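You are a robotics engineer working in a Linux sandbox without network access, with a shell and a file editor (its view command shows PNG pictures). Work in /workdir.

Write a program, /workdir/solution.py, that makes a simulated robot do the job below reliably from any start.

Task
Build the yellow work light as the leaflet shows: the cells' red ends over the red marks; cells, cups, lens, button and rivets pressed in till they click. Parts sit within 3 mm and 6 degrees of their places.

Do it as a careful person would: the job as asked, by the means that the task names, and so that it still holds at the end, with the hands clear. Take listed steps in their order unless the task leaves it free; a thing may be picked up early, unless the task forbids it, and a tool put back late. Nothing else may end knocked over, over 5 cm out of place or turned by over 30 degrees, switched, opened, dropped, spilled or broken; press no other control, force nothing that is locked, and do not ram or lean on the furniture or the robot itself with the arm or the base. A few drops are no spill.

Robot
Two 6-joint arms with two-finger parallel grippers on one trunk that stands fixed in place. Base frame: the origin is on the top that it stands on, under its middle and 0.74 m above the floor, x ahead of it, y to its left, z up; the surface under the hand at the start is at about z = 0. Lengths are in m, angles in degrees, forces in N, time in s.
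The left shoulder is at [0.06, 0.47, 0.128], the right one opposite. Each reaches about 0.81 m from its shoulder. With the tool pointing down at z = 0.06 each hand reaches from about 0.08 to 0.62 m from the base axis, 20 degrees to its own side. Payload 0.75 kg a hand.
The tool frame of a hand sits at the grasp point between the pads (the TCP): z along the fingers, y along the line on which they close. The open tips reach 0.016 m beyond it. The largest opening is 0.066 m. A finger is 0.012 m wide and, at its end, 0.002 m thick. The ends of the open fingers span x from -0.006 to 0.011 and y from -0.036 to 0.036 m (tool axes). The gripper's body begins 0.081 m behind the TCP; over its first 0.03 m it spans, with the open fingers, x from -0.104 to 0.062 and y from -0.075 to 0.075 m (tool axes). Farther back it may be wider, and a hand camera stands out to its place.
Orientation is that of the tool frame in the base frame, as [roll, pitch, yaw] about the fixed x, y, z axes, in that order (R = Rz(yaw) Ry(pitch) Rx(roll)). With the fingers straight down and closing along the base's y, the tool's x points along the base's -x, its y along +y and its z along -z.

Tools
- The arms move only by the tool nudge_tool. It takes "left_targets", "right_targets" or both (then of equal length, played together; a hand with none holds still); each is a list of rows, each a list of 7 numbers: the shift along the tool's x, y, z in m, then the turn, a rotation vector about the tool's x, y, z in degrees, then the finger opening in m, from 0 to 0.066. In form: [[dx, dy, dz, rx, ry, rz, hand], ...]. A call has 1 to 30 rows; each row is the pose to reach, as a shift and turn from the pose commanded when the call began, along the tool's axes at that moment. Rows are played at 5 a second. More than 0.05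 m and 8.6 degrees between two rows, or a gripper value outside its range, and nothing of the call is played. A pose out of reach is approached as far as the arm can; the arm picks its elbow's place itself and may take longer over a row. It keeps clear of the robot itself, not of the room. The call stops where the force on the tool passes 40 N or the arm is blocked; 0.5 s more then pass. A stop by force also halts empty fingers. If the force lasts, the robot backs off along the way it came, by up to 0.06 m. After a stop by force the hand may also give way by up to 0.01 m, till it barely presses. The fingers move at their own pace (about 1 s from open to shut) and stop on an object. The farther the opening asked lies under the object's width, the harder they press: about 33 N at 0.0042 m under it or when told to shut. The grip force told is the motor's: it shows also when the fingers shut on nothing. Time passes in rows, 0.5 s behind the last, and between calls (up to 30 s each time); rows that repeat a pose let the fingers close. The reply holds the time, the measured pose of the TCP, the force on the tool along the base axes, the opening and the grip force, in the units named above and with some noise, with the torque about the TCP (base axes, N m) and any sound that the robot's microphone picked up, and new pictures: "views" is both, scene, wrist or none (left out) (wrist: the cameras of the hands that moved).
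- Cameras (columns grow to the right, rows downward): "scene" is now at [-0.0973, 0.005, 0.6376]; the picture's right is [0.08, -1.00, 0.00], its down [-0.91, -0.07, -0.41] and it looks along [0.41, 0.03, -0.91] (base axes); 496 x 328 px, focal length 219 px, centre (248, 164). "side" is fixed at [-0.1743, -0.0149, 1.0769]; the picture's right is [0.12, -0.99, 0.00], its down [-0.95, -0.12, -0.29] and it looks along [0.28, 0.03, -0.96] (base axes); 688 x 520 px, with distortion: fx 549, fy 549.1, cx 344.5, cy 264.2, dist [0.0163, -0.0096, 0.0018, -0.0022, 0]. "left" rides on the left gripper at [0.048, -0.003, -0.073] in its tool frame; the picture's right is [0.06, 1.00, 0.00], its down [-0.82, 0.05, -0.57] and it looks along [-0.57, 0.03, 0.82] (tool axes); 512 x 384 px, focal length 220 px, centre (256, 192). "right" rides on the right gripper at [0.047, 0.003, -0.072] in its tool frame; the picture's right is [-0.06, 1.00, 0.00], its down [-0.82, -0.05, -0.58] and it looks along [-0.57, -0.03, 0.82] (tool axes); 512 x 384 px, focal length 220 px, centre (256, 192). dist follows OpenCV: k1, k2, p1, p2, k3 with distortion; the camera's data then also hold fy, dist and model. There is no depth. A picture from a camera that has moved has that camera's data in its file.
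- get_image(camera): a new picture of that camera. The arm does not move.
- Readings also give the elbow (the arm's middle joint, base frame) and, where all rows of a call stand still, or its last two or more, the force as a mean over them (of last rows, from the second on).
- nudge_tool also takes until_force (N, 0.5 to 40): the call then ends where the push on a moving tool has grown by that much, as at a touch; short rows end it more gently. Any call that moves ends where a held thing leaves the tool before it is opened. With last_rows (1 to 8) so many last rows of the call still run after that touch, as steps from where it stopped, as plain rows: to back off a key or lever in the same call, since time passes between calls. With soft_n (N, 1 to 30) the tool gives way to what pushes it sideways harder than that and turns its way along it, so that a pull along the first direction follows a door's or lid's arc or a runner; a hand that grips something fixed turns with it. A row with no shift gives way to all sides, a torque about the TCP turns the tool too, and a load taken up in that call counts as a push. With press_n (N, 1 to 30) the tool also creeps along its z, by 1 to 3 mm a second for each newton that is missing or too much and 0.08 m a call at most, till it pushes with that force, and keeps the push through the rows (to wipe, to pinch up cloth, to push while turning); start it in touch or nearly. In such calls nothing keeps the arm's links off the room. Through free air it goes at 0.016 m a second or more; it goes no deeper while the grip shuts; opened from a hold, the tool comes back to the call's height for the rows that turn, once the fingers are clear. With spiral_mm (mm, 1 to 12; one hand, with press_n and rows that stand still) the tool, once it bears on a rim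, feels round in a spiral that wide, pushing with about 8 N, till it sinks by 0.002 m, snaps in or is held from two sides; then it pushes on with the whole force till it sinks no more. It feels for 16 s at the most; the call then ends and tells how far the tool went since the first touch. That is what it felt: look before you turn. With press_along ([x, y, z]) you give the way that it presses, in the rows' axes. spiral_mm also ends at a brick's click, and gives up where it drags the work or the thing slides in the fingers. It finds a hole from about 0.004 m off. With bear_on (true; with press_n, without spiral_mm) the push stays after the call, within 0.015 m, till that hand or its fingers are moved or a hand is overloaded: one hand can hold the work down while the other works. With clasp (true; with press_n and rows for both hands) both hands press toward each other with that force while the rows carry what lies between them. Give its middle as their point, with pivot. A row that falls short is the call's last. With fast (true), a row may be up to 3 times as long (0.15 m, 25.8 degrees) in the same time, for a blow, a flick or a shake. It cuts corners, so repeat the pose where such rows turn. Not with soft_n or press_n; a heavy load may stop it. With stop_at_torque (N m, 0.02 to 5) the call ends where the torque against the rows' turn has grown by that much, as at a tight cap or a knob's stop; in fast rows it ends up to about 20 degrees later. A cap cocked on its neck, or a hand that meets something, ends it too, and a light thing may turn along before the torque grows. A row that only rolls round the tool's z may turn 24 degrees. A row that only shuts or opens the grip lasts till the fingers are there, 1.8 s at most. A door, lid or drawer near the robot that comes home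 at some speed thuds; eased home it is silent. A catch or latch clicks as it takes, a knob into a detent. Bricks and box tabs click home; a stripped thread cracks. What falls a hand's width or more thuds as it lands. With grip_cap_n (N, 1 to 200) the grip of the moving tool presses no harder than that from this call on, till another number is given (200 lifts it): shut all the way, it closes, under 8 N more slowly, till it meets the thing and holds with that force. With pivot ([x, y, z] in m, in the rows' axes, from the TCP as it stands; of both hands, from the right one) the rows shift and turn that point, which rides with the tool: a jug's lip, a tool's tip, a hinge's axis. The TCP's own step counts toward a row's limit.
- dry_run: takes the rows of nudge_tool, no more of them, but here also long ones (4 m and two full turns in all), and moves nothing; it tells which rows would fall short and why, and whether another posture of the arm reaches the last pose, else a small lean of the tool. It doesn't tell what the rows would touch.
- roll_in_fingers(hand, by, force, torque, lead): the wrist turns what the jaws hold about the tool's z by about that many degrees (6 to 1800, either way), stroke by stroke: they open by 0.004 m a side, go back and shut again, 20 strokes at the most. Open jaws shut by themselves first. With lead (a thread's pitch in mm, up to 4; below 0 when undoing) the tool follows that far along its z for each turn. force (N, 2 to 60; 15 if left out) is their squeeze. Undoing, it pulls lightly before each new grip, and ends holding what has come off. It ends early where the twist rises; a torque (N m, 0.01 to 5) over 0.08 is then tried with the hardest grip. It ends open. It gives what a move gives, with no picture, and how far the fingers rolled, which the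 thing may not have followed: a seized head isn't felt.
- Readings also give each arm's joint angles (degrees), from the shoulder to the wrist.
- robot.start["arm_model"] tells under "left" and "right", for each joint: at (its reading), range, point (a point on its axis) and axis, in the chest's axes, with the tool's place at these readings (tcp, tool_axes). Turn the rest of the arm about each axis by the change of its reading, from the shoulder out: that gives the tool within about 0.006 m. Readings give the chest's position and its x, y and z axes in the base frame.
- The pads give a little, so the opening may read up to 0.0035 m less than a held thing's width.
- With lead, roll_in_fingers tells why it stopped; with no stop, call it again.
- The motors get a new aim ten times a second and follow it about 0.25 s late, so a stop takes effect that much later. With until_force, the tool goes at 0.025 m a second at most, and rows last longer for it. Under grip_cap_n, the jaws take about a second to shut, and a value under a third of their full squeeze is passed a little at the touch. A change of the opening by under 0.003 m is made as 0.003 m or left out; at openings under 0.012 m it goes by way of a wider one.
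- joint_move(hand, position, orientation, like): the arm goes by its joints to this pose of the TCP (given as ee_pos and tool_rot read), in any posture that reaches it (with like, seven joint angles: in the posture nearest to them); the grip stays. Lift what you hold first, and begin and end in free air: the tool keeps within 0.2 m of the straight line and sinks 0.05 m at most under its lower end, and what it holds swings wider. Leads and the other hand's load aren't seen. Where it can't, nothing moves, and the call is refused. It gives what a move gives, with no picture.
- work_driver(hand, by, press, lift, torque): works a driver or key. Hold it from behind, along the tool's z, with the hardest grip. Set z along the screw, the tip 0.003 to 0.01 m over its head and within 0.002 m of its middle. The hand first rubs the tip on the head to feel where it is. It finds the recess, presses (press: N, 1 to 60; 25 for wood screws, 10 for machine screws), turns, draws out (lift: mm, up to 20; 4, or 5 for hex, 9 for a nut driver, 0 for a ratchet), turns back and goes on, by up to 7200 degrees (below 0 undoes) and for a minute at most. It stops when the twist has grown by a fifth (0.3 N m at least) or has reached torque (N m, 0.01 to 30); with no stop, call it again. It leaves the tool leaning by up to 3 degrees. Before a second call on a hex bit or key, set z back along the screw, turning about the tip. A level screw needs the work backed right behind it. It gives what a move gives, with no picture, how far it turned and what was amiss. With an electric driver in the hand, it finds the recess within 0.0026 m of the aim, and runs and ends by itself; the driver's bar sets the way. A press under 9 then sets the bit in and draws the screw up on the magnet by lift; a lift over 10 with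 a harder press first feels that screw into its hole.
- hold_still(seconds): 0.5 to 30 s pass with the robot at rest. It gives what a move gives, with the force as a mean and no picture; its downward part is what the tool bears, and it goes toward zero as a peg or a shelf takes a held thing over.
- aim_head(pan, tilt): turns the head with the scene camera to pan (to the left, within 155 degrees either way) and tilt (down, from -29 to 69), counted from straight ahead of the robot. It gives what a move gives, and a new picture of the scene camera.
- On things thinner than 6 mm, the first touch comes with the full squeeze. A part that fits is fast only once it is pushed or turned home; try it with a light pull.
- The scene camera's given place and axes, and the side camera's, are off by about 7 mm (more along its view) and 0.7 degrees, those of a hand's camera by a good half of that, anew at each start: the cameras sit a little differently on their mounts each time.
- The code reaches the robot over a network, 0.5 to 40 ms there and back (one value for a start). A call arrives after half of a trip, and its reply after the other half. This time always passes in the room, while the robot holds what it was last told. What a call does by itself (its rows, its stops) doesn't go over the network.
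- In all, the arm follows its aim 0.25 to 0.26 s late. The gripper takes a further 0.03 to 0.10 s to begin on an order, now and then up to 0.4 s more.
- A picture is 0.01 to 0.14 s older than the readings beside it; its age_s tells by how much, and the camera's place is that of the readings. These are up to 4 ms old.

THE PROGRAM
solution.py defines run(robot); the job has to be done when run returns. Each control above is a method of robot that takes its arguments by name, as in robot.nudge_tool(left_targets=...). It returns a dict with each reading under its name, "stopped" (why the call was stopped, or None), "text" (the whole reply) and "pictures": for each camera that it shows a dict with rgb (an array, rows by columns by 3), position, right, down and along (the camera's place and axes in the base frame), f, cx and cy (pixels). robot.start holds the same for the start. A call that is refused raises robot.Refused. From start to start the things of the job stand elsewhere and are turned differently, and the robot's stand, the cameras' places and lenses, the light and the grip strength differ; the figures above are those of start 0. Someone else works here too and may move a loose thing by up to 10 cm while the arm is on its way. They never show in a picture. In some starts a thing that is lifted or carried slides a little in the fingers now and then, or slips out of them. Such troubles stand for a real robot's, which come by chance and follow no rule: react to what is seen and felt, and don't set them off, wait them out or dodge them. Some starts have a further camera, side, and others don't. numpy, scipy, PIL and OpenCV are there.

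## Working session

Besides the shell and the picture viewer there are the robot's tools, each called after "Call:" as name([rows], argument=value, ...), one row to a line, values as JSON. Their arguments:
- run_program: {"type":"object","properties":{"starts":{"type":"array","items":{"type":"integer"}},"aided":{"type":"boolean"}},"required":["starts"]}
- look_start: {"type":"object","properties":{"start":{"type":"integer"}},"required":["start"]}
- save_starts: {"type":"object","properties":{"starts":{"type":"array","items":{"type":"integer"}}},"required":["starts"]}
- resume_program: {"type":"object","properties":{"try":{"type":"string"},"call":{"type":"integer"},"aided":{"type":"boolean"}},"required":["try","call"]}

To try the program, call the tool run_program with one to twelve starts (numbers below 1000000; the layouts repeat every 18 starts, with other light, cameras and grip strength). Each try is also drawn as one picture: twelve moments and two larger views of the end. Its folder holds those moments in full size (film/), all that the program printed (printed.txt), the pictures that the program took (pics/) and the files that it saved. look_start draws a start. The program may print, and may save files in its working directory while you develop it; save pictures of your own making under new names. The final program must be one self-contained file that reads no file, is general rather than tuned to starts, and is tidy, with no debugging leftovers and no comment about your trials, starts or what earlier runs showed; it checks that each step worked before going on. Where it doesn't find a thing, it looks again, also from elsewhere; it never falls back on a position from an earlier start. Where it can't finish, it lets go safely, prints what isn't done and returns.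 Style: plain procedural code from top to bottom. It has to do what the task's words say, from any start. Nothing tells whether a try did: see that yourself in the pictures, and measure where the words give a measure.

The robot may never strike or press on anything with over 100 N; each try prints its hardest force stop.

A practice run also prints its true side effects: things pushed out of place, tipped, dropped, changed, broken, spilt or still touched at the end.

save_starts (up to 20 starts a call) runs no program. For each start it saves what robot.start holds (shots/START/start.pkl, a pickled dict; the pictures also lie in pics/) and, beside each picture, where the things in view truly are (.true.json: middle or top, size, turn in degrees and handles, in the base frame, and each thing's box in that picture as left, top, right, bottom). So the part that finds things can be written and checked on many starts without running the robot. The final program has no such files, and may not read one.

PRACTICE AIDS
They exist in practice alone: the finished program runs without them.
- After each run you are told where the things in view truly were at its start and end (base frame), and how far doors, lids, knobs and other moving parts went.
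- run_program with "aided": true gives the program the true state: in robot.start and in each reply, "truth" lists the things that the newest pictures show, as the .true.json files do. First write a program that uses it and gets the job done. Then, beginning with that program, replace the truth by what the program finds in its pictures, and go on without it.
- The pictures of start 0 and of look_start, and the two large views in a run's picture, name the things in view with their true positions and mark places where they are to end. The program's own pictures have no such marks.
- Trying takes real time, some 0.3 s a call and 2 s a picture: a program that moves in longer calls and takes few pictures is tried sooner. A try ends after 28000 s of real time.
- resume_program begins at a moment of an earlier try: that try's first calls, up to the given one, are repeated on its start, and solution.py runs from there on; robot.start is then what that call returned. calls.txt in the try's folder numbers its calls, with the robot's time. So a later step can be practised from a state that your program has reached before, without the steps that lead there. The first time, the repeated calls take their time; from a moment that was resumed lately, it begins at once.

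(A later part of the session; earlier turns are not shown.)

```bash
cd /workdir; cat src/10_geom.py src/20_shapes.py src/25_parts.py src/27_job.py src/30_vision.py
```

```text
from functools import cache
from itertools import chain, islice, product

import cv2
import numpy as np
from scipy.optimize import least_squares
from scipy.spatial.transform import Rotation

# Lengths are in mm and angles in degrees, except where they meet the robot's own calls.
# A pose is a 4 x 4 matrix; a step is a shift and a rotation vector in a pose's own axes.

RAD = np.pi / 180


def shift(x=0.0, y=0.0, z=0.0):
    pose = np.eye(4)
    pose[:3, 3] = x, y, z
    return pose


def turn(x=0.0, y=0.0, z=0.0):
    pose = np.eye(4)
    pose[:3, :3] = cv2.Rodrigues(np.array([x, y, z], float) * RAD)[0]
    return pose


def inv(pose):
    back = np.eye(4)
    back[:3, :3] = pose[:3, :3].T
    back[:3, 3] = -pose[:3, :3].T @ pose[:3, 3]
    return back


def apply(pose, points):
    return np.asarray(points, float) @ pose[:3, :3].T + pose[:3, 3]


def stepped(pose, step):
    return pose @ shift(*step[:3]) @ turn(*step[3:])


def step_between(a, b):
    between = inv(a) @ b
    return np.r_[between[:3, 3], Rotation.from_matrix(between[:3, :3]).as_rotvec(degrees=True)]


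def flat(x, y, yaw, z=0.0):
    return shift(x, y, z) @ turn(z=yaw)


def heading(vector):
    return np.arctan2(vector[1], vector[0]) / RAD


def wrap(angle):
    return (angle + 180) % 360 - 180


def unit(vectors):
    return vectors / np.maximum(np.linalg.norm(vectors, axis=-1, keepdims=True), 1e-9)


def ramp(values, low, high):
    return np.clip((values - low) / (high - low), 0, 1)


# ---------------------------------------------------------------------------------------------
# The parts' shapes, as boxes and upright cones
# ---------------------------------------------------------------------------------------------

# Each surface's colour beside the mat's: the middle and spread of the logarithms of its
# brightness, of red over blue, and of green over both.
COLOURS = {
    "mat": ((-0.25, 0.01, 0.0), (0.33, 0.06, 0.035)),
    "yellow": ((-0.25, 1.35, 0.38), (0.45, 0.45, 0.16)),
    "bore": ((-1.45, 2.1, 0.62), (0.4, 0.55, 0.25)),
    "red": ((-0.6, 1.1, -0.38), (0.4, 0.4, 0.15)),
    "orange": ((-0.5, 1.55, 0.0), (0.4, 0.4, 0.12)),
    "green": ((-0.45, -0.1, 0.38), (0.45, 0.2, 0.15)),
    "board": ((-0.7, -0.15, 0.3), (0.4, 0.2, 0.13)),
    "white": ((0.22, 0.22, -0.01), (0.25, 0.08, 0.04)),
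    "grey": ((0.0, 0.2, 0.0), (0.25, 0.07, 0.04)),
    "black": ((-0.9, 0.18, -0.01), (0.35, 0.1, 0.05)),
    "hole": ((-1.8, 0.12, 0.0), (0.45, 0.2, 0.08)),
    "blue": ((-0.3, -0.4, -0.07), (0.3, 0.2, 0.06)),
    "lens": ((0.2, 0.12, 0.0), (0.15, 0.06, 0.04)),
    "chrome": ((0.0, 0.2, 0.0), (0.7, 0.08, 0.04)),
    "amber": ((0.08, 0.8, 0.23), (0.25, 0.3, 0.12)),
}
SURFACES = list(COLOURS)


def box(x0, x1, y0, y1, z0, z1, surface, edges=True):
    return "box", (min(x0, x1), min(y0, y1), z0, max(x0, x1), max(y0, y1), z1), surface, edges


def cone(x, y, z0, z1, r0, r1, surface, edges=True):
    return "cone", (x, y, z0, z1, r0, r1), surface, edges


def spot(x, y, z, radius, surface):
    return cone(x, y, z, z + 0.02, radius, radius, surface)


def along_line(a, b, spacing):
    a, b = np.array(a, float), np.array(b, float)
    count = max(1, int(np.linalg.norm(b - a) / spacing))
    points = a + np.outer((np.arange(count) + 0.5) / count, b - a)
    return np.c_[points, np.tile(unit(b - a), (count, 1))]


def shape(solids, spacing):
    """Gathers solids into arrays, with points and directions along their sharp edges."""
    edges = []
    for kind, size, _, _ in (solid for solid in solids if solid[3]):
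        if kind == "box":
            x0, y0, z0, x1, y1, z1 = size
            ring = [(x0, y0), (x1, y0), (x1, y1), (x0, y1)]
            for a, b in zip(ring, ring[1:] + ring[:1]):
                edges.append(along_line((*a, z1), (*b, z1), spacing))
                if z1 - z0 > 0.3:
                    edges += [along_line((*a, z0), (*b, z0), spacing), along_line((*a, z0), (*a, z1), spacing)]
        else:
            x, y, z0, z1, r0, r1 = size
            for z, r in [(z1, r1), (z0, r0)][:1 + (z1 - z0 > 0.3)]:
                a = np.linspace(0, 2 * np.pi, max(14, int(2 * np.pi * r / spacing)), endpoint=False)
                edges.append(np.c_[x + r * np.cos(a), y + r * np.sin(a), z + 0 * a, -np.sin(a), np.cos(a), 0 * a])
    boxes, cones = ([solid for solid in solids if solid[0] == kind] for kind in ("box", "cone"))
    edges = np.vstack(edges)
    return {
        "boxes": np.array([solid[1] for solid in boxes], np.float32).reshape(-1, 6),
        "cones": np.array([solid[1] for solid in cones], float).reshape(-1, 6),
        "low": np.min([size[:3] if kind == "box" else (size[0] - max(size[4:]), size[1] - max(size[4:]), size[2])
                       for kind, size, _, _ in solids], axis=0),
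        "high": np.max([size[3:] if kind == "box" else (size[0] + max(size[4:]), size[1] + max(size[4:]), size[3])
                        for kind, size, _, _ in solids], axis=0),
        "flanks": [solid[1] for solid in cones if solid[3] and solid[1][3] - solid[1][2] > 2],
        "surfaces": np.array([SURFACES.index(solid[2]) for solid in boxes + cones]),
        "edges": edges,
        "spacing": spacing,
    }


SIDES = (-1, 1)
CORNERS = [(96 * i, 19 * j) for i in SIDES for j in SIDES]
LAMPS = (-51, -17, 17, 51)


def back_solids():
    solids = [box(-105, 105, -28, 28, 0, 3.2, "yellow")]
    for side in SIDES:
        solids += [box(-105, 105, 25 * side, 28 * side, 0, 13.7, "yellow"),
                   box(102 * side, 105 * side, -28, 28, 0, 13.7, "yellow"),
                   box(64, 84, 11.5 * side, 18.5 * side, 3, 20.5, "yellow"),
                   cone(74, 15 * side, 20.5, 26.5, 2, 2, "yellow", False)]
        solids += [cone(x, 17 * side, 3, 24.5, 4, 4, "yellow") for x in (-83, 49)]
        solids += [box(x - 2, x + 2, 9.3 * side, 12 * side, 3, 14, "yellow", False) for x in (-83, -35, -10, 38)]
        for x in (-41.6, 31.2):
            solids += [box(x - a, x + a, 18 * side - b, 18 * side + b, 3, 3.24, "white", False) for a, b in ((4, 1), (1, 4))]
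    for x, y in CORNERS:
        solids += [cone(x, y, 3, 42.3, 5.1, 5.1, "yellow"), cone(x, y, 42.3, 44.3, 5.1, 4.4, "yellow"), spot(x, y, 44.3, 3.1, "bore")]
    solids += [cone(x, 17, 24.5, 31.4, 2.5, 2.5, "yellow") for x in (-83, 49)]
    solids += [box(x, x + 21, -24.5, 24.5, 3.2, 3.22, "red") for x in (-47, 26)]
    solids += [box(x, x + 2.2, -7, 7, 3, 18, "red", False) for x in (-26, 47)]
    solids += [box(x, x + 3, -7, 7, 3, 18, "yellow", False) for x in (-95, -22)]
    return solids


def strip_solids():
    solids = [box(-72, 72, -24, 24, 8, 8.8, "white"), box(-56, 56, 19, 23, 8.8, 8.82, "blue")]
    solids += [spot(66 * side, 17, 8.8, 2.9, "black") for side in SIDES]
    for x in LAMPS:
        solids += [cone(x, 0, 8.8, 12.3, 5, 4, "white", False), spot(x, 0, 12.35, 2.5, "amber")]
    return solids


def stand_solids():
    solids = [box(-90, 90, -40, 40, 0, 6, "grey")]
    for side in SIDES:
        for x in (30, 70):
            solids += [cone(x, 21.3 * side, 6, 21, 7.3, 7.3, "grey"), spot(x, 21.3 * side, 21, 2.8, "hole")]
        solids += [box(x - 1.5, x + 1.5, 22.5 * side, 25.5 * side, 6, 11, "grey", False) for x in (-80.5, -58, -30.5, -8)]
    return solids


SOLIDS = {
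    "stand": stand_solids(),
    "back": back_solids(),
    "cell": [spot(0, 0, -32.32, 7.3, "mat"), cone(0, 0, -32.3, -31.7, 8.4, 9, "green"), cone(0, 0, -31.7, 20.3, 9, 9, "green"),
             cone(0, 0, 20.3, 31.7, 8.9, 8.9, "red"), cone(0, 0, 31.7, 32.3, 8.9, 8.3, "red")],
    "switch": [box(-14, 14, -20, 20, 0, 2, "board"), box(-8, 8, -8, 8, 2, 18, "black"), cone(0, 0, 18, 23.2, 3, 3, "white")]
    + [box(8 * side, 12.4 * side, -5, 5, 2, 4, "chrome", False) for side in SIDES],
    "strip": strip_solids(),
    "cup": [cone(0, 0, 0, 7, 7, 15, "mat", False), cone(0, 0, 7, 15.9, 15, 15, "mat", False), spot(0, 0, 16, 15, "chrome")],
    "front": [box(-105, 105, -28, 28, 0, 34, "black"), box(-86, 52, -16, 16, 34, 34.02, "hole"), spot(74, 0, 34, 8.5, "hole")]
    + [spot(x, y, 34, 2.8, "hole") for x, y in CORNERS],
    "lens": [box(-70.1, 70.1, -17.2, 17.2, 3, 10.6, "lens")],
    "raised lens": [box(-70.8, 70.8, -17.7, 17.7, 3, 11, "lens")],
    "button": [cone(0, 0, 0, 11, 7.2, 7.2, "orange"), cone(0, 0, 11, 16, 8, 8, "orange"), cone(0, 0, 16, 17, 8, 7, "orange")],
    "rivet": [cone(0, 0, 0, 1.5, 0.8, 2.5, "white"), cone(0, 0, 1.5, 14, 2.5, 2.5, "white"),
              cone(0, 0, 14, 22.1, 6, 6, "white"), cone(0, 0, 22.1, 23, 6, 5.1, "white")],
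    "upright rivet": [cone(0, 0, 14, 22, 6.1, 6.1, "black", False), cone(0, 0, 22, 23, 6.1, 5.7, "white")],
}
SMALL = ("switch", "cup", "button", "rivet", "upright rivet")
SHAPES = {form: shape(solids, 1.2 if form in SMALL else 2.5) for form, solids in SOLIDS.items()}


# How each part is gripped as it lies: its width, the height at which the pads bear, the height of
# the fingertips, the places along it, and the step between the ways round.
GRIPS = {kind: dict(zip(("width", "contact", "low", "alongs", "spin"), grip)) for kind, grip in {
    "back": (56, 10, 4, (0, -20, 20, -40, 40), 180),
    "cell": (18, 9, 3, (0, -6, 6, -12, 12), 180),
    "switch": (16, 14, 9, (0,), 90),
    "strip": (48, 8, 2, (0, -18, 18, -36, 36), 180),
    "cup": (30, 13, 7.5, (0,), 15),
    "front": (56, 27, 19, (0, -20, 20, -40, 40), 180),
    "lens": (36, 8.5, 5.8, (-38, -26, -12, 0, 20), 180),
    "button": (16, 14, 10.5, (0,), 15),
    "rivet": (12.2, 6.1, 1.8, (0,), 180),
}.items()}

# How each part goes in. The heights over its seat: where it first meets its guides, where it is
# surely between them, where it may be let go, and down to which the fingers take it. Then the
# step between equal ways round, and whether it clicks.
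FITS = {kind: dict(zip(("entry", "guided", "snug", "release", "spin", "clicks"), fit)) for kind, fit in {
    "cell": (14.3, 9, 1.5, 0, 360, True),
    "switch": (3.7, 1.8, 1.8, 0, 180, False),
    "strip": (6.5, 2, 2, 0, 360, False),
    "cup": (3.5, 2, 2, 0, 15, True),
    "front": (30.6, 2.5, 2.5, 0, 360, False),
    "lens": (3, 2, 2, 0, 180, True),
    "button": (8, 5, 5, 0, 15, True),
    "rivet": (14, 8, 8, 4, 15, True),
}.items()}

# The leaflet's steps, with each part's seat in the axes of the light's back.
STEPS = ([("cell", shift(x, 0, 13) @ turn(y=90)) for x in (-59, 14)]
         + [("switch", shift(74, 0, 21.8)), ("strip", shift(-17, 0, 18.7))]
         + [("cup", shift(x - 17, 0, 27.5)) for x in LAMPS]
         + [("front", shift(0, 0, 13.7)), ("lens", shift(-17, 0, 44.7)), ("button", shift(74, 0, 40))]
         + [("rivet", shift(x, y, 33.7)) for x, y in CORNERS])


class Trouble(Exception):
    """A step did not go as it should."""


def lying(kind):
    """A part's pose as it lies on the table, from level axes under the place where it is gripped."""
    return {"cell": shift(z=9) @ turn(y=90), "rivet": shift(18.5, 0, 6.1) @ turn(y=-90)}.get(kind, np.eye(4))


def footing(thing):
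    return thing["pose"] @ inv(lying(thing["kind"]))
# ---------------------------------------------------------------------------------------------
# Fitting shapes to pictures
# ---------------------------------------------------------------------------------------------

def colour_features(rgb):
    """Brightness and two colour ratios of every pixel, counted from the blue mat's."""
    r, g, b = np.log(rgb + 8).transpose(2, 0, 1)
    features = np.dstack([(r + g + b) / 3, r - b, g - (r + b) / 2])
    some = features[::4, ::4].reshape(-1, 3)
    light = some[(some[:, 0] > np.percentile(some[:, 0], 90) - 0.9) & (abs(some[:, 2]) < 0.15)]
    some = light if len(light) > 50 else some
    mat = np.percentile(some, 8, axis=0)
    for _ in range(3):
        mat = np.median(some[np.argsort(abs(some[:, 1] - mat[1]))[:max(20, (abs(some[:, 1] - mat[1]) < 0.07).sum())]], axis=0)
    return features - mat


def make_view(picture, pose):
    rgb = cv2.GaussianBlur(np.asarray(picture["rgb"], np.float32), (0, 0), 0.7)
    return {
        "rgb": rgb,
        "features": colour_features(rgb),
        "pose": pose,
        "f": float(picture["f"]),
        "centre": np.float32([picture["cx"], picture["cy"]]) - 0.5,
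        "open": np.ones(rgb.shape[:2], np.float32),
        "maps": {},
    }


def project(view, points):
    """Pixels of points given in the camera's axes."""
    return view["centre"] + view["f"] * points[..., :2] / np.maximum(points[..., 2:], 1.0)


def rays(view, pixels):
    pixels = np.asarray(pixels, float)
    return np.concatenate([(pixels - view["centre"]) / view["f"], np.ones(pixels.shape[:-1] + (1,))], axis=-1)


def sample(image, pixels):
    spots = np.ascontiguousarray(pixels, np.float32).reshape(len(pixels), -1, 2)
    return cv2.remap(image, spots, None, cv2.INTER_LINEAR).reshape(pixels.shape[:-1] + image.shape[2:])


def likeness(view, surface):
    if surface not in view["maps"]:
        middle, spread = np.float32(COLOURS[SURFACES[surface]])
        off = (view["features"] - middle) / spread
        view["maps"][surface] = (1 + np.einsum("ijk,ijk->ij", off, off) / 6) ** -4.5
    return view["maps"][surface]


def glitter(view):
    """Chrome has no colour of its own; it shows as a patch full of small edges."""
    slope = np.hypot(*np.gradient(view["features"][..., 0]))
    grain = np.percentile(slope, 35)
    busy = ramp(slope, 3 * grain + 0.01, 5 * grain + 0.035)
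    return cv2.morphologyEx(np.float32(busy), cv2.MORPH_CLOSE, cv2.getStructuringElement(cv2.MORPH_ELLIPSE, (9, 9)))


def share(view, inner, outer):
    """For each pixel, how surely it shows the surface `inner` rather than `outer` or a stranger."""
    if (inner, outer) not in view["maps"]:
        own = likeness(view, inner)
        own = own / (own + likeness(view, outer) + 0.004)
        view["maps"][inner, outer] = (own + glitter(view)) / 2 if SURFACES[inner] == "chrome" else own
    return view["maps"][inner, outer]


def cast(solid, origin, directions):
    """Where rays first meet a shape: their lengths and the surfaces that they meet."""
    d = np.where(abs(directions) < 1e-9, 1e-9, directions)
    boxes, slow = solid["boxes"], np.float32(1 / d)
    enter, leave = np.float32(0), np.float32(np.inf)
    for axis in range(3):
        a = np.float32(boxes[:, axis] - origin[axis]) * slow[:, axis, None]
        b = np.float32(boxes[:, axis + 3] - origin[axis]) * slow[:, axis, None]
        enter, leave = np.maximum(enter, np.minimum(a, b)), np.minimum(leave, np.maximum(a, b))
    x, y, z0, z1, r0, r1 = solid["cones"].T
    dx, dy, dz = d[:, :1], d[:, 1:2], d[:, 2:]
    x, y, slope = origin[0] - x, origin[1] - y, (r1 - r0) / (z1 - z0)
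    r = r0 + slope * (origin[2] - z0)
    a, b, c = dx * dx + dy * dy - (slope * dz) ** 2, x * dx + y * dy - r * slope * dz, x * x + y * y - r * r
    low, high = (z0 - origin[2]) / dz, (z1 - origin[2]) / dz
    first, last = np.minimum(low, high), np.maximum(low, high)
    with np.errstate(invalid="ignore", divide="ignore"):
        flank = (-b - np.sqrt(b * b - a * c)) / a
        flank = np.where((flank >= first) & (flank <= last), flank, np.inf)
    cones = np.where((a * first + 2 * b) * first + c <= 0, first, flank)
    lengths = np.c_[np.where(enter <= leave, enter, np.inf), np.where(cones > 0, cones, np.inf)]
    nearest = lengths.argmin(axis=1)
    return lengths[np.arange(len(d)), nearest], solid["surfaces"][nearest]


def render(view, bodies, pixels):
    """The depth, the surface and the body's number that the camera would see at these pixels."""
    directions = rays(view, pixels)
    depth, surface, owner = np.full(len(pixels), np.inf), np.zeros(len(pixels), int), np.full(len(pixels), -1)
    for number, (solid, pose) in enumerate(bodies):
        eye = inv(pose) @ view["pose"]
        lengths, surfaces = cast(solid, eye[:3, 3], directions @ eye[:3, :3].T)
        nearer = lengths < depth
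        depth[nearer], surface[nearer], owner[nearer] = lengths[nearer], surfaces[nearer], number
    return depth, surface, owner


def image_normals(view, seen, edges):
    pixels = project(view, apply(seen, edges[:, :3]))
    ahead = project(view, apply(seen, edges[:, :3] + 0.1 * edges[:, 3:])) - pixels
    return pixels, unit(ahead)[:, ::-1] * (1, -1), np.linalg.norm(ahead, axis=1) * 10


def outline(view, solid, pose, others=()):
    """The shape's visible edges between two surfaces; each one's normal leads from `inner` to `outer`."""
    if "inner" in solid:
        return solid
    seen = inv(view["pose"]) @ pose
    eye = inv(seen)[:3, 3]
    edges = [solid["edges"]]
    for x, y, z0, z1, r0, r1 in solid["flanks"]:
        radius, distance = r0 + (r1 - r0) * (eye[2] - z0) / (z1 - z0), np.hypot(eye[0] - x, eye[1] - y)
        for side in (-1, 1) if distance > abs(radius) + 0.5 else ():
            a = np.arctan2(eye[1] - y, eye[0] - x) + side * np.arccos(radius / distance)
            ends = [(x + r * np.cos(a), y + r * np.sin(a), z) for r, z in ((r0, z0), (r1, z1))]
            edges.append(along_line(*ends, solid["spacing"]))
    edges = np.vstack(edges)
    pixels, normals, stretch = image_normals(view, seen, edges)
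    depth = apply(seen, edges[:, :3])[:, 2]
    keep = (depth > 20) & (sample(view["open"], pixels) > 0.99)
    edges, pixels, normals, stretch, depth = (a[keep] for a in (edges, pixels, normals, stretch, depth)) if keep.any() else (
        a[:1] for a in (edges, pixels, normals, stretch, depth))
    bodies = [(solid, pose), *others]
    (near_a, face_a, own_a), (near_b, face_b, own_b) = (render(view, bodies, pixels + s * normals) for s in (-0.25, 0.25))
    flip = (own_a != 0) | ((own_b == 0) & (face_a == 0))
    edges[flip, 3:] *= -1
    normals[flip] *= -1
    inner, outer = np.where(flip, face_b, face_a), np.where(flip, face_a, face_b)
    keep = keep.any() & (inner != outer) & (np.maximum(near_a, near_b) > depth - 1.5) & ((own_a == 0) | (own_b == 0))
    edges, pixels, normals, stretch, inner, outer = (a[keep] for a in (edges, pixels, normals, stretch, inner, outer))
    wide = (render(view, bodies, pixels - 2 * normals)[1] == inner) & (render(view, bodies, pixels + 2 * normals)[1] == outer)
    weight = np.minimum(stretch * solid["spacing"] / 3, 1)
    return {"edges": edges[wide], "inner": inner[wide], "outer": outer[wide], "weight": weight[wide]}


def shares(view, lines, pixels):
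    values = np.zeros(pixels.shape[:-1], np.float32)
    for inner, outer in set(zip(lines["inner"], lines["outer"])):
        chosen = (lines["inner"] == inner) & (lines["outer"] == outer)
        values[chosen] = sample(share(view, inner, outer), pixels[chosen])
    return values


def find_edges(view, lines, pixels, normals, reach):
    """Looks along each normal for an edge of the right colours: its offset and how sure it is."""
    offsets = np.arange(-2 * round(reach) - 5, 2 * round(reach) + 6) / 2
    spots = pixels[:, None] + offsets[None, :, None] * normals[:, None]
    sideways = normals[:, None, ::-1] * (1, -1)
    profile = sum(sample(view["rgb"], spots + s * sideways) for s in (-1, 0, 1)) / 3
    slope = np.linalg.norm(profile[:, 2:] - profile[:, :-2], axis=2)[:, 3:-3]
    inside, clear = shares(view, lines, spots), sample(view["open"], spots)
    contrast = np.maximum(inside[:, :-10] - inside[:, 10:], 0) * clear[:, :-10] * clear[:, 10:]
    before, here, after = slope[:, :-2], slope[:, 1:-1], slope[:, 2:]
    sure = np.sqrt(contrast) * (here >= before) * (here > after) * here / (here + 6)
    best = (sure * (0.2 + here / (here.max(axis=1, keepdims=True) + 1e-6)) * np.exp(-(offsets[5:-5] / reach) ** 2)).argmax(axis=1)
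    before, here, after, sure = (a[np.arange(len(best)), best] for a in (before, here, after, sure))
    fraction = np.clip((after - before) / (2 * (2 * here - before - after) + 1e-6), -0.5, 0.5)
    return offsets[5:-5][best] + fraction / 2, sure


def edge_slopes(view, seen, points, normals):
    """How far each edge moves along its normal for a small step of the body."""
    at = apply(seen, points)
    pull = np.c_[normals, -(normals * at[:, :2]).sum(axis=1) / at[:, 2]] * view["f"] / at[:, 2:] @ seen[:3, :3]
    return np.c_[pull, np.cross(points, pull) * RAD]


def belief(pose, spread, axes=None):
    """A pose with its certainty, from the spreads of its six freedoms along `axes` (the base's if none)."""
    into = np.kron(np.eye(2), (pose if axes is None else inv(axes) @ pose)[:3, :3]) / np.array(spread, float)[:, None]
    return pose, into.T @ into


def refine(view, solid, pose, prior, others=(), reaches=(6, 4, 2.5, 2)):
    """Draws a shape's edges onto the picture's, held by a prior belief."""
    result = {"pose": pose, "score": 0.0, "count": 0.0, "certainty": np.zeros((6, 6))}
    for number, reach in enumerate(reaches):
        if number in (0, len(reaches) // 2):
            lines = outline(view, solid, pose, others)
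        if len(lines["edges"]) < 6:
            return dict(result, score=0.0)
        points, seen = lines["edges"][:, :3], inv(view["pose"]) @ pose
        pixels, normals, _ = image_normals(view, seen, lines["edges"])
        offsets, sure = find_edges(view, lines, pixels, normals, reach)
        found = pixels + offsets[:, None] * normals
        for scale in (reach / 2, reach / 3, reach / 4):
            seen = inv(view["pose"]) @ pose
            miss = ((found - project(view, apply(seen, points))) * normals).sum(axis=1)
            weight = lines["weight"] * sure / (1 + (miss / scale) ** 2) ** 2
            slopes = edge_slopes(view, seen, points, normals)
            certainty = slopes.T @ (slopes * weight[:, None])
            pose = stepped(pose, np.linalg.solve(certainty + prior[1], slopes.T @ (weight * miss)
                                                 + prior[1] @ step_between(pose, prior[0])))
        count = (lines["weight"] * np.minimum(2 * sure, 1) * np.exp(-(miss / 1.2) ** 2)).sum()
        result = {"pose": pose, "score": count / lines["weight"].sum(), "count": count, "certainty": certainty,
                  "lines": lines, "found": found, "normals": normals, "miss": miss, "weight": weight}
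    return result


def merit(fit):
    return fit["score"] * np.sqrt(fit["count"])


def slide(view, solid, pose, radius, others=(), axes=((1, 0, 0), (0, 1, 0))):
    """Slides a shape by up to `radius` along two axes: the best match with the picture, and its pose."""
    lines = outline(view, solid, pose, others)
    if len(lines["edges"]) < 6:
        return 0.0, pose
    lines = {key: value[::len(value) // 200 + 1] for key, value in lines.items()}
    seen = inv(view["pose"]) @ pose
    points, normals = apply(seen, lines["edges"][:, :3]), np.float32(image_normals(view, seen, lines["edges"])[1])
    steps = np.linspace(-radius, radius, 2 * int(radius * view["f"] / np.linalg.norm(points, axis=1).mean() / 2) + 3)
    moves = np.stack(np.meshgrid(steps, steps), axis=-1).reshape(-1, 2) @ np.array(axes)
    pixels = project(view, np.float32(points)[:, None] + np.float32(moves @ view["pose"][:3, :3]))
    inside, outside = (pixels + s * normals[:, None] for s in (-2, 2))
    match = (shares(view, lines, inside) - shares(view, lines, outside)) * sample(view["open"], outside)
    score = lines["weight"] @ match / (lines["weight"].sum() + 5) * (1 - 0.1 * (moves ** 2).sum(axis=1) / radius ** 2)
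    return score.max(), shift(*moves[score.argmax()]) @ pose
```

```bash
cd /workdir; cat src/35_fingers.py src/40_arms.py src/45_room.py src/47_moves.py
```

```text
# ---------------------------------------------------------------------------------------------
# The fingers as a hand's camera sees them
# ---------------------------------------------------------------------------------------------

# Points of a finger in the tool's axes, with y counted outward from the finger's gripping face.
FINGER_EDGES = np.array([[(14.4, 13.7, -12.6), (8.8, 2.3, 14.5)], [(7.0, 0.0, 16.35), (0.0, 0.0, 16.2)],
                         [(-2.3, 0.2, 13.8), (-23.6, 6.1, -45.2)]])
FINGER_HULLS = (
    [(8.5, 0, 16.3), (8.5, 1.6, 16.1), (-1.5, 0, 16.1), (20, 25, -40), (20, 5, -40), (-28, 7, -57), (-28, 40, -57)],
    [(x, y, z) for x, z in ((20, -38), (24, -42), (25.5, -47), (25, -54), (17, -60)) for y in (7, 34)],
    [(x, y, z) for x, z in ((17, -60), (-28, -57), (-45, -75), (0, -70)) for y in (8, 60)],
)
TIP = shift(3.5, 0, 16)


def finger_points(points, side, opening):
    return np.asarray(points, float) * (1, side, 1) + (0, side * opening / 2, 0)


def finger_lines(opening):
    edges = np.vstack([along_line(*finger_points(ends, side, opening)[::-side], 1.5)
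                       for side in (-1, 1) for ends in FINGER_EDGES])
    count = len(edges)
    return {"edges": edges, "inner": np.full(count, SURFACES.index("black")), "outer": np.zeros(count, int),
            "weight": np.ones(count)}


def fit_mount(picture, nominal, opening):
    """Finds from the fingers' outline where the camera truly sits on its hand."""
    view, lines = make_view(picture, nominal), finger_lines(opening)
    prior = belief(np.eye(4), (6, 6, 6, 0.3, 0.3, 0.3))
    fits = [refine(view, lines, shift(x, y, z), prior, reaches=(14, 8, 5, 3, 2, 2))
            for x in (-7, 0, 7) for y in (-7, 0, 7) for z in (-7, 0, 7)]
    return inv(max(fits, key=lambda fit: fit["score"])["pose"]) @ nominal


def hide_fingers(view, mount, opening):
    hidden = np.zeros(view["open"].shape, np.uint8)
    for side in (-1, 1):
        for hull in FINGER_HULLS:
            pixels = project(view, apply(inv(mount), finger_points(hull, side, opening)))
            cv2.fillConvexPoly(hidden, cv2.convexHull(np.round(np.clip(pixels, -5000, 5000)).astype(np.int32)), 1)
    view["open"] = np.float32(1 - cv2.dilate(hidden, np.ones((5, 5), np.uint8)))


# ---------------------------------------------------------------------------------------------
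# The arms
# ---------------------------------------------------------------------------------------------

SHOULDERS = {"left": np.array([60, 470, 128.1]), "right": np.array([60, -470, 128.1])}
UPPER_ARM, ELBOW_OFFSET, FOREARM, WRIST_TO_TCP = 300.0, 59.55, 300.0, 199.8
LOWEST = np.array([-170, -98, 30, -170, 12, -172])
HIGHEST = np.array([170, 67, 174, 170, 123, 172])

# Friction holds a joint while its aim stays within SLACK of a point SAG beyond the joint's angle;
# the shoulder's share grows with the reach. A joint rests at the edge of that band after a RUN_UP.
# Under load it yields by GIVE degrees for each N m.
SLACK = np.array([0.14, 0.94, 0.37, 0.14, 0.15, 0.16])
SAG = np.array([0.0, -1.11, -0.44, 0.0, 0.0, 0.0])
RUN_UP = np.array([0.3, 0.7, 0.3, -0.6, -0.3, 0.5])
DOWNWARD = np.array([0, 1, 1, 0, -1, 0])
GIVE = 1 / np.array([3.0, 5.8, 6.0, 1.4, 1.4, 0.7])


def forward(hand, q):
    """The tool's pose for the angles of waist, shoulder, elbow, forearm, wrist and hand."""
    return (shift(*SHOULDERS[hand]) @ turn(z=q[0]) @ turn(y=q[1]) @ shift(ELBOW_OFFSET, 0, UPPER_ARM) @ turn(y=q[2])
            @ shift(z=FOREARM) @ turn(z=q[3]) @ turn(y=q[4]) @ turn(z=q[5]) @ shift(z=WRIST_TO_TCP))


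def inverse(hand, pose):
    wrist = pose[:3, 3] - WRIST_TO_TCP * pose[:3, 2] - SHOULDERS[hand]
    upper, bend = np.hypot(UPPER_ARM, ELBOW_OFFSET), np.arctan2(ELBOW_OFFSET, UPPER_ARM)
    knee = np.arccos(np.clip((wrist @ wrist - upper ** 2 - FOREARM ** 2) / (2 * upper * FOREARM), -1, 1))
    shoulder = (np.arctan2(np.hypot(*wrist[:2]), wrist[2]) - bend
                - np.arctan2(FOREARM * np.sin(knee), upper + FOREARM * np.cos(knee)))
    arm = np.array([heading(wrist), shoulder / RAD, (knee + bend) / RAD])
    rest = (turn(z=arm[0]) @ turn(y=arm[1] + arm[2])).T @ pose
    return np.r_[arm, heading(rest[:2, 2]), np.arccos(np.clip(rest[2, 2], -1, 1)) / RAD, heading(rest[2, :2] * (-1, 1))]


def joints_for(arm, pose):
    """The motors' angles that truly bring the tool to a pose."""
    return inverse(arm["hand"], pose) - arm["offsets"]


def lead(q, sides):
    """How far beyond these angles the aims must lie for joints that move to these sides to get there."""
    reach = UPPER_ARM * np.sin(q[1] * RAD) + ELBOW_OFFSET * np.cos(q[1] * RAD) + FOREARM * np.sin((q[1] + q[2]) * RAD)
    return (SAG + SLACK * sides) * (1, reach / 500, 1, 1, 1, 1)


def in_range(q, margin=0.0):
    return bool(np.all(q > LOWEST + margin) and np.all(q < HIGHEST - margin))


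def suits(arm, pose, margin):
    """Whether an arm reaches a pose with some degrees to spare, without stretching past the mast."""
    wrist = apply(pose, (0, 0, -WRIST_TO_TCP))
    return in_range(joints_for(arm, pose), margin) and (wrist[0] > 60 or wrist[1] * np.sign(SHOULDERS[arm["hand"]][1]) > 40)


def tool(arm):
    return forward(arm["hand"], arm["joints"] + arm["offsets"])


def read_pose(reply, hand):
    pose = shift(*np.array(reply[hand + "_ee_pos"]) * 1000)
    pose[:3, :3] = Rotation.from_euler("xyz", reply[hand + "_tool_rot"], degrees=True).as_matrix()
    return pose


def given_pose(picture):
    pose = shift(*np.array(picture["position"]) * 1000)
    pose[:3, :3] = Rotation.from_matrix(np.array([picture["right"], picture["down"], picture["along"]]).T).as_matrix()
    return pose


def call(job, control, **details):
    """Works one of the robot's controls and takes in its readings."""
    try:
        reply = getattr(job["robot"], control)(**details)
    except job["robot"].Refused as refusal:
        raise Trouble(refusal)
    take_readings(job, reply)
    return reply


def take_readings(job, reply):
    job["clicks"] += any(sound in str(reply.get("heard")) for sound in ("snap", "click"))
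    for hand, arm in job["arms"].items():
        arm["joints"] = inverse(hand, read_pose(reply, hand))
        arm["posture"] = reply[hand + "_joint angles"]
        arm["elbow"] = np.array(reply[hand + "_elbow"]) * 1000
        arm["opening"] = reply[hand + "_opening"] * 1000
        arm["force"] = np.array(reply.get(hand + "_mean force", reply[hand + "_force"]))


def rows_for(arm, aims):
    start = forward(arm["hand"], arm["aim"])
    steps = [step_between(start, forward(arm["hand"], aim)) for aim in aims]
    return {arm["hand"] + "_targets": [[*(step[:3] / 1000).tolist(), *step[3:].tolist(), arm["grip"] / 1000] for step in steps]}


def row_lengths(hand, way):
    """The steps along a way of joint angles, as shares of the longest row."""
    poses = [forward(hand, q) for q in way]
    steps = np.array([step_between(a, b) for a, b in zip(poses, poses[1:])])
    return np.maximum(np.linalg.norm(steps[:, :3], axis=1) / 44, np.linalg.norm(steps[:, 3:], axis=1) / 7.6)


def play(job, arm, aims, **options):
    """Sends the arm through aims for its joints, one to a row, till the last or till it is stopped."""
    way = [arm["aim"], *aims]
    aims = np.vstack([np.linspace(a, b, int(length / 1.08) + 2)[1:] for a, b, length in zip(way, aims, row_lengths(arm["hand"], way))])
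    for part in np.array_split(aims, -(-len(aims) // 22)):
        reply = call(job, "nudge_tool", **rows_for(arm, part), **options)
        arm["aim"] = part[-1]
        if reply["stopped"]:
            arm.update(aim=arm["joints"], adrift=True)
            break
    return reply


def reset_aim(job, arm):
    """Gives the motors a known aim, since all rows count from it."""
    pose = forward(arm["hand"], arm["joints"])
    arm.update(aim=arm["joints"], adrift=False)
    call(job, "joint_move", hand=arm["hand"], position=(pose[:3, 3] / 1000).tolist(), like=list(arm["posture"]),
         orientation=Rotation.from_matrix(pose[:3, :3]).as_euler("xyz", degrees=True).tolist())


def glide(hand, way, easing=0.4, pace=1.0):
    """Spaces rows along a way of joint angles, so that the arm starts and ends gently."""
    way = np.vstack([np.linspace(a, b, int(abs(b - a).max() / 4) + 2)[:-1] for a, b in zip(way, way[1:])] + [way[-1]])
    lengths = np.r_[0, np.cumsum(row_lengths(hand, way))]
    marks = [0.0]
    while len(marks) == 1 or marks[-1] < lengths[-1]:
        marks.append(marks[-1] + min(pace, 0.4 + marks[-1], easing * (lengths[-1] - marks[-1] + easing / 8)))
    return list(np.array([np.interp(marks[1:], lengths, joint) for joint in way.T]).T)


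# ---------------------------------------------------------------------------------------------
# Keeping clear of things
# ---------------------------------------------------------------------------------------------

FINGER = np.array([(x, y, 16.2 - depth) for depth in (0, 3, 6, 10, 14, 19, 25, 32, 40, 50, 62, 76)
                   for x in np.linspace(-1.5 - 0.36 * depth, 8.5 + 0.21 * depth, 3 + depth // 20)
                   for y in np.linspace(0.1 * depth, 1.6 + 0.42 * depth, 2 + depth // 30)])
BODY = np.array([(x, y, -81) for x in np.linspace(-104, 62, 11) for y in np.linspace(-75, 75, 10)]
                + [(x, y, -111) for x in (-104, -20, 62) for y in (-75, -25, 25, 75)]
                + [(x, y, z) for x, z in ((48, -72), (65, -60), (78, -79), (65, -100)) for y in (-24, -8, 8, 24)]
                + [(x, y, z) for x in (-45, 45) for y in (-45, 45) for z in (-160, -230)])

# The robot's mast and arm bases, and the next work place on the right.
MAST = shape([cone(0, 0, 0, 20, 55, 55, "black")] + [cone(-0.3 * z, 0, z, z + 30, 36, 36, "black") for z in range(0, 400, 30)], 50)
BASES = [shape([cone(x, y, 0, 25, 108, 108, "black"), cone(x, y, 25, 170, 60, 60, "black")], 50) for x, y, _ in SHOULDERS.values()]
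NEXT_PLACE = shape([box(-200, 430, -400, 0, 0, 35, "mat"), box(430, 900, -400, 0, 0, 300, "white")], 500)
LEAFLET, LEAFLET_LEAN = shape([box(0, 100, -212, 212, 0, 300, "white")], 500), turn(y=28)
WALL = shape([box(185, 300, -900, 900, 0, 900, "white")], 500)
ROUGH = 15


def hand_points(opening):
    return np.vstack([BODY] + [finger_points(FINGER, side, opening) for side in SIDES])


@cache
def skin(kind):
    """Points all over the space that a part takes up."""
    solid = SHAPES[kind]
    low, high = np.minimum(solid["low"], 0), solid["high"]
    points = np.stack(np.meshgrid(*(np.linspace(a, b, int((b - a) / 12) + 3) for a, b in zip(low, high))), -1).reshape(-1, 3)
    points = points[np.any((points == low) | (points == high), axis=1)]
    if not len(solid["boxes"]):
        points[:, :2] /= np.maximum(np.linalg.norm(points[:, :2], axis=1, keepdims=True) / high[0], 1)
    return points


def corners(solid, margin=0):
    low, high = solid["low"] - margin, solid["high"] + margin
    return np.array([(x, y, z) for x in (low[0], high[0]) for y in (low[1], high[1]) for z in (low[2], high[2])])


def right_edge(job):
    return min(job["leaflet"][1, 3] - 660, -565)


def obstacles(job, *left_out):
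    """What is in the way: each shape, the pose that leads into its axes, and how far off it may be."""
    found = [(MAST, np.eye(4), 14), (NEXT_PLACE, shift(y=-right_edge(job)), 0)] + [(base, np.eye(4), 0) for base in BASES]
    found += [(LEAFLET, inv(job["leaflet"] @ LEAFLET_LEAN), 8), (WALL, inv(job["leaflet"]), 8)]
    return found + [(shape_of(thing), inv(thing["pose"]), 0 if thing["sure"] else ROUGH) for thing in job["things"]
                    if not any(thing is other for other in left_out)]


def form_of(thing):
    """Off the table the lens shows its rounded rim too, and an upright rivet's flank lies in the shade."""
    if thing["kind"] == "lens" and thing["pose"][2, 3] > 12:
        return "raised lens"
    if thing["kind"] == "rivet" and thing["pose"][2, 2] > 0.7:
        return "upright rivet"
    return thing["kind"]


def shape_of(thing):
    return thing.get("shape") or SHAPES[form_of(thing)]


def distances(solid, points):
    """How far points lie outside a shape; below zero inside it."""
    x, y, z0, z1, r0, r1 = solid["cones"].T
    beside = np.hypot(points[:, :1] - x, points[:, 1:2] - y) - np.maximum(r0, r1)
    above = np.maximum(z0 - points[:, 2:], points[:, 2:] - z1)
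    gaps = np.concatenate([np.dstack([beside, above, np.full_like(above, -99)]),
                           np.maximum(solid["boxes"][:, :3] - points[:, None], points[:, None] - solid["boxes"][:, 3:])], axis=1)
    return (np.linalg.norm(np.maximum(gaps, 0), axis=2) + np.minimum(gaps.max(axis=2), 0)).min(axis=1)


def clearance(things, points, enough):
    """The least gap between the points and the obstacles, up to `enough`."""
    least = enough
    for solid, into, doubt in things:
        local, reach = apply(into, points), max(least, 0) + doubt
        near = np.all((local > solid["low"] - reach) & (local < solid["high"] + reach), axis=1)
        if near.any():
            least = min(least, distances(solid, local[near]).min() - doubt)
    return least


def ground_gaps(obstacle, points):
    """How far points lie from the ground that an obstacle takes up."""
    solid, into, _ = obstacle
    local = apply(into, points)
    if len(solid["cones"]) and not len(solid["boxes"]):
        return distances(solid, local.reshape(-1, 3)).reshape(points.shape[:-1])
    return np.linalg.norm(np.maximum(np.maximum(solid["low"] - local, local - solid["high"]), 0), axis=-1)


# ---------------------------------------------------------------------------------------------
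# Moving the hands
# ---------------------------------------------------------------------------------------------

def raised(pose, height):
    return shift(z=height) @ pose


def home(arm):
    return shift(290, 1.06 * SHOULDERS[arm["hand"]][1], 260) @ turn(y=180)


def moving_points(arm):
    points = hand_points(max(arm["opening"], arm["grip"]))
    return np.vstack([points, apply(arm["hold"], skin(arm["held"]["kind"]))]) if arm["held"] else points


def free_move(job, arm, aims):
    """Plays rows through free air."""
    reply = play(job, arm, aims)
    if reply["stopped"]:
        raise Trouble(reply["stopped"])
    arm["adrift"] |= bool(np.any(abs(arm["aim"] - arm["joints"] - lead(arm["joints"], 0)) > SLACK + 0.9))


def within_reach(arm, pose):
    """Draws a pose toward the shoulder as far as it takes to keep the elbow bent."""
    inward = unit((SHOULDERS[arm["hand"]] - apply(pose, (0, 0, -WRIST_TO_TCP))) * (1, 1, 0))
    for _ in range(30):
        if joints_for(arm, pose)[2] > LOWEST[2] + 1:
            break
        pose = shift(*3 * inward) @ pose
    return pose


def route(arm, start, goal, points, level, bow):
    """Poses across the table, swung about the shoulder and bowed aside, with the lowest point above `level`."""
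    ends = [within_reach(arm, raised(pose, max(0, level - apply(pose, points)[:, 2].min()))) for pose in (start, goal)]
    first, last = (joints_for(arm, pose) for pose in ends)
    lows = [apply(pose, points)[:, 2].min() for pose in ends]
    count = int(max((np.linalg.norm(goal[:3, 3] - start[:3, 3]) + np.linalg.norm(bow)) / 18, abs(last - first).max() / 10)) + 3
    poses = []
    for part in np.linspace(0, 1, count):
        pose = forward(arm["hand"], first + (last - first) * part + arm["offsets"])
        lift = np.interp(part, (0, 1), lows) - apply(pose, points)[:, 2].min()
        poses.append(within_reach(arm, shift(*np.multiply(bow, np.sin(np.pi * part)), lift) @ pose))
    return poses


def find_route(job, arm, start, goal, margin):
    """The lowest clear way to above the goal, as joint angles, or None."""
    points, around = moving_points(arm), []
    for solid, into, doubt in obstacles(job, arm["held"]):
        ends = min(clearance([(solid, into, doubt)], apply(raised(pose, 100), points), margin + 2) for pose in (start, goal))
        around.append((solid, into, doubt - (margin + 2 - ends)))
    bows = [(0, 0)] + [(size * np.cos(a), size * np.sin(a)) for size in (50, 110) for a in np.arange(4) * np.pi / 2]
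    for bow in bows:
        for level in (16, 30, 45, 60, 75, 100, 150) if bow == (0, 0) else (75, 130):
            poses = route(arm, start, raised(goal, 10), points, max(level, margin), bow)
            way = [joints_for(arm, pose) for pose in poses]
            if all(in_range(q, -2) for q in way) and abs(np.diff(way, axis=0)).max() < 40 and clearance(
                    around, np.vstack([apply(pose, points) for pose in poses[1:-1]]), margin) >= margin:
                return way
    return None


def travel(job, arm, goal, margin=14, easing=0.4):
    """Goes up, across, and straight down to the goal, if need be by way of the arm's home."""
    if arm["adrift"]:
        rise(job, arm, 15)
        reset_aim(job, arm)
    way = find_route(job, arm, tool(arm), goal, margin)
    if way is None:
        legs = [find_route(job, arm, *ends, margin) for ends in ((tool(arm), home(arm)), (home(arm), goal))]
        if None in legs:
            raise Trouble("no clear way")
        way = legs[0] + legs[1]
    across = [q + lead(q, -DOWNWARD) for q in way]
    top = forward(arm["hand"], way[-1] + arm["offsets"])[2, 3] - goal[2, 3]
    down = [q + lead(q, DOWNWARD) for q in plumb_line(arm, goal, top)[::-1]]
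    arm.update(bias=np.zeros(6), sides=DOWNWARD)
    free_move(job, arm, glide(arm["hand"], [arm["aim"], across[0]], 0.8) + glide(arm["hand"], across, 0.7)
              + glide(arm["hand"], across[-1:] + down, easing))
    check_hold(arm)


def plumb_line(arm, pose, height):
    """The joint angles along the way from a pose straight up."""
    return [joints_for(arm, within_reach(arm, raised(pose, z))) for z in np.linspace(0, height, int(height / 10) + 2)]


def aim_at(arm, q):
    """The aims that bring the joints to these angles, going on as they last came down."""
    return q + lead(q, arm["sides"]) + arm["bias"]


def run_up(job, arm, goal):
    """Backs every joint off and brings it slowly onto a pose in free air, learning how far short it stays."""
    end, above = plumb_line(arm, goal, 7)
    arm["sides"] = np.sign(end - above + RUN_UP / 5)
    run, aim = end - above + arm["sides"] * abs(RUN_UP), aim_at(arm, end)
    back = end - run + lead(end, -arm["sides"]) + arm["bias"]
    free_move(job, arm, [back] * 2 + [aim - run * part for part in (1, 0.72, 0.46, 0.25, 0.1, 0.02, 0)])
    arm["bias"] = np.clip(arm["bias"] + 0.7 * (end - arm["joints"]), -1.5, 1.5)


def align(job, arm, goal, point, tolerance):
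    """Comes onto a pose again and again, till a point of the tool is right over its place."""
    for attempt in range(6):
        miss = apply(tool(arm), point) - apply(goal, point)
        twist = np.linalg.norm(step_between(goal, tool(arm))[3:])
        if max(np.linalg.norm(miss[:2]), abs(miss[2]) / 4, twist * 1.4) < tolerance + 0.08 * attempt ** 2:
            return
        run_up(job, arm, goal)
    raise Trouble("the arm does not come onto its pose")


def height_over(arm, goal):
    return tool(arm)[2, 3] - goal[2, 3]


def sink(job, arm, goal):
    """Goes straight down to the goal in short steps, for as long as the tool follows."""
    lag, clicks = 0.0, job["clicks"]
    while height_over(arm, goal) > 0.8:
        before = height_over(arm, goal)
        level = max(before - 6, 0) - lag
        start, end = arm["aim"], aim_at(arm, joints_for(arm, within_reach(arm, raised(goal, level))))
        reply = play(job, arm, [start + (end - start) * part for part in (0.4, 0.72, 0.92, 1)])
        lag = np.clip(0.7 * (height_over(arm, goal) - level), -1, 1.5)
        if reply["stopped"] or job["clicks"] > clicks or before - height_over(arm, goal) < 0.8:
            break


def ease_off(job, arm):
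    """Takes the push off what the tool bears on."""
    play(job, arm, [(arm["aim"] + aim_at(arm, arm["joints"])) / 2, arm["joints"] + lead(arm["joints"], 0)])


def rise(job, arm, height):
    """Goes straight up from where the tool is, each joint first taking up its slack."""
    line = plumb_line(arm, tool(arm), max(height, 5))
    line = [q + lead(q, np.clip((line[1] - line[0]) / 0.2, -1, 1)) for q in line]
    free_move(job, arm, line[:1] + glide(arm["hand"], line, 0.8, 0.5))


def set_grip(job, arm, opening):
    arm["grip"] = float(np.clip(opening, 0, 66))
    play(job, arm, [arm["aim"]] * 2)


def holding(arm):
    return abs(arm["opening"] + 1.5 - arm["width"]) < 4.5


def check_hold(arm):
    if arm["held"] and not holding(arm):
        raise Trouble("the %s is not in the fingers" % arm["held"]["kind"])


def park(job, arm):
    if np.linalg.norm(tool(arm)[:3, 3] - home(arm)[:3, 3]) > 40:
        travel(job, arm, home(arm), easing=0.8)


def clear_hands(job):
    for arm in job["arms"].values():
        park(job, arm)
    return True
```

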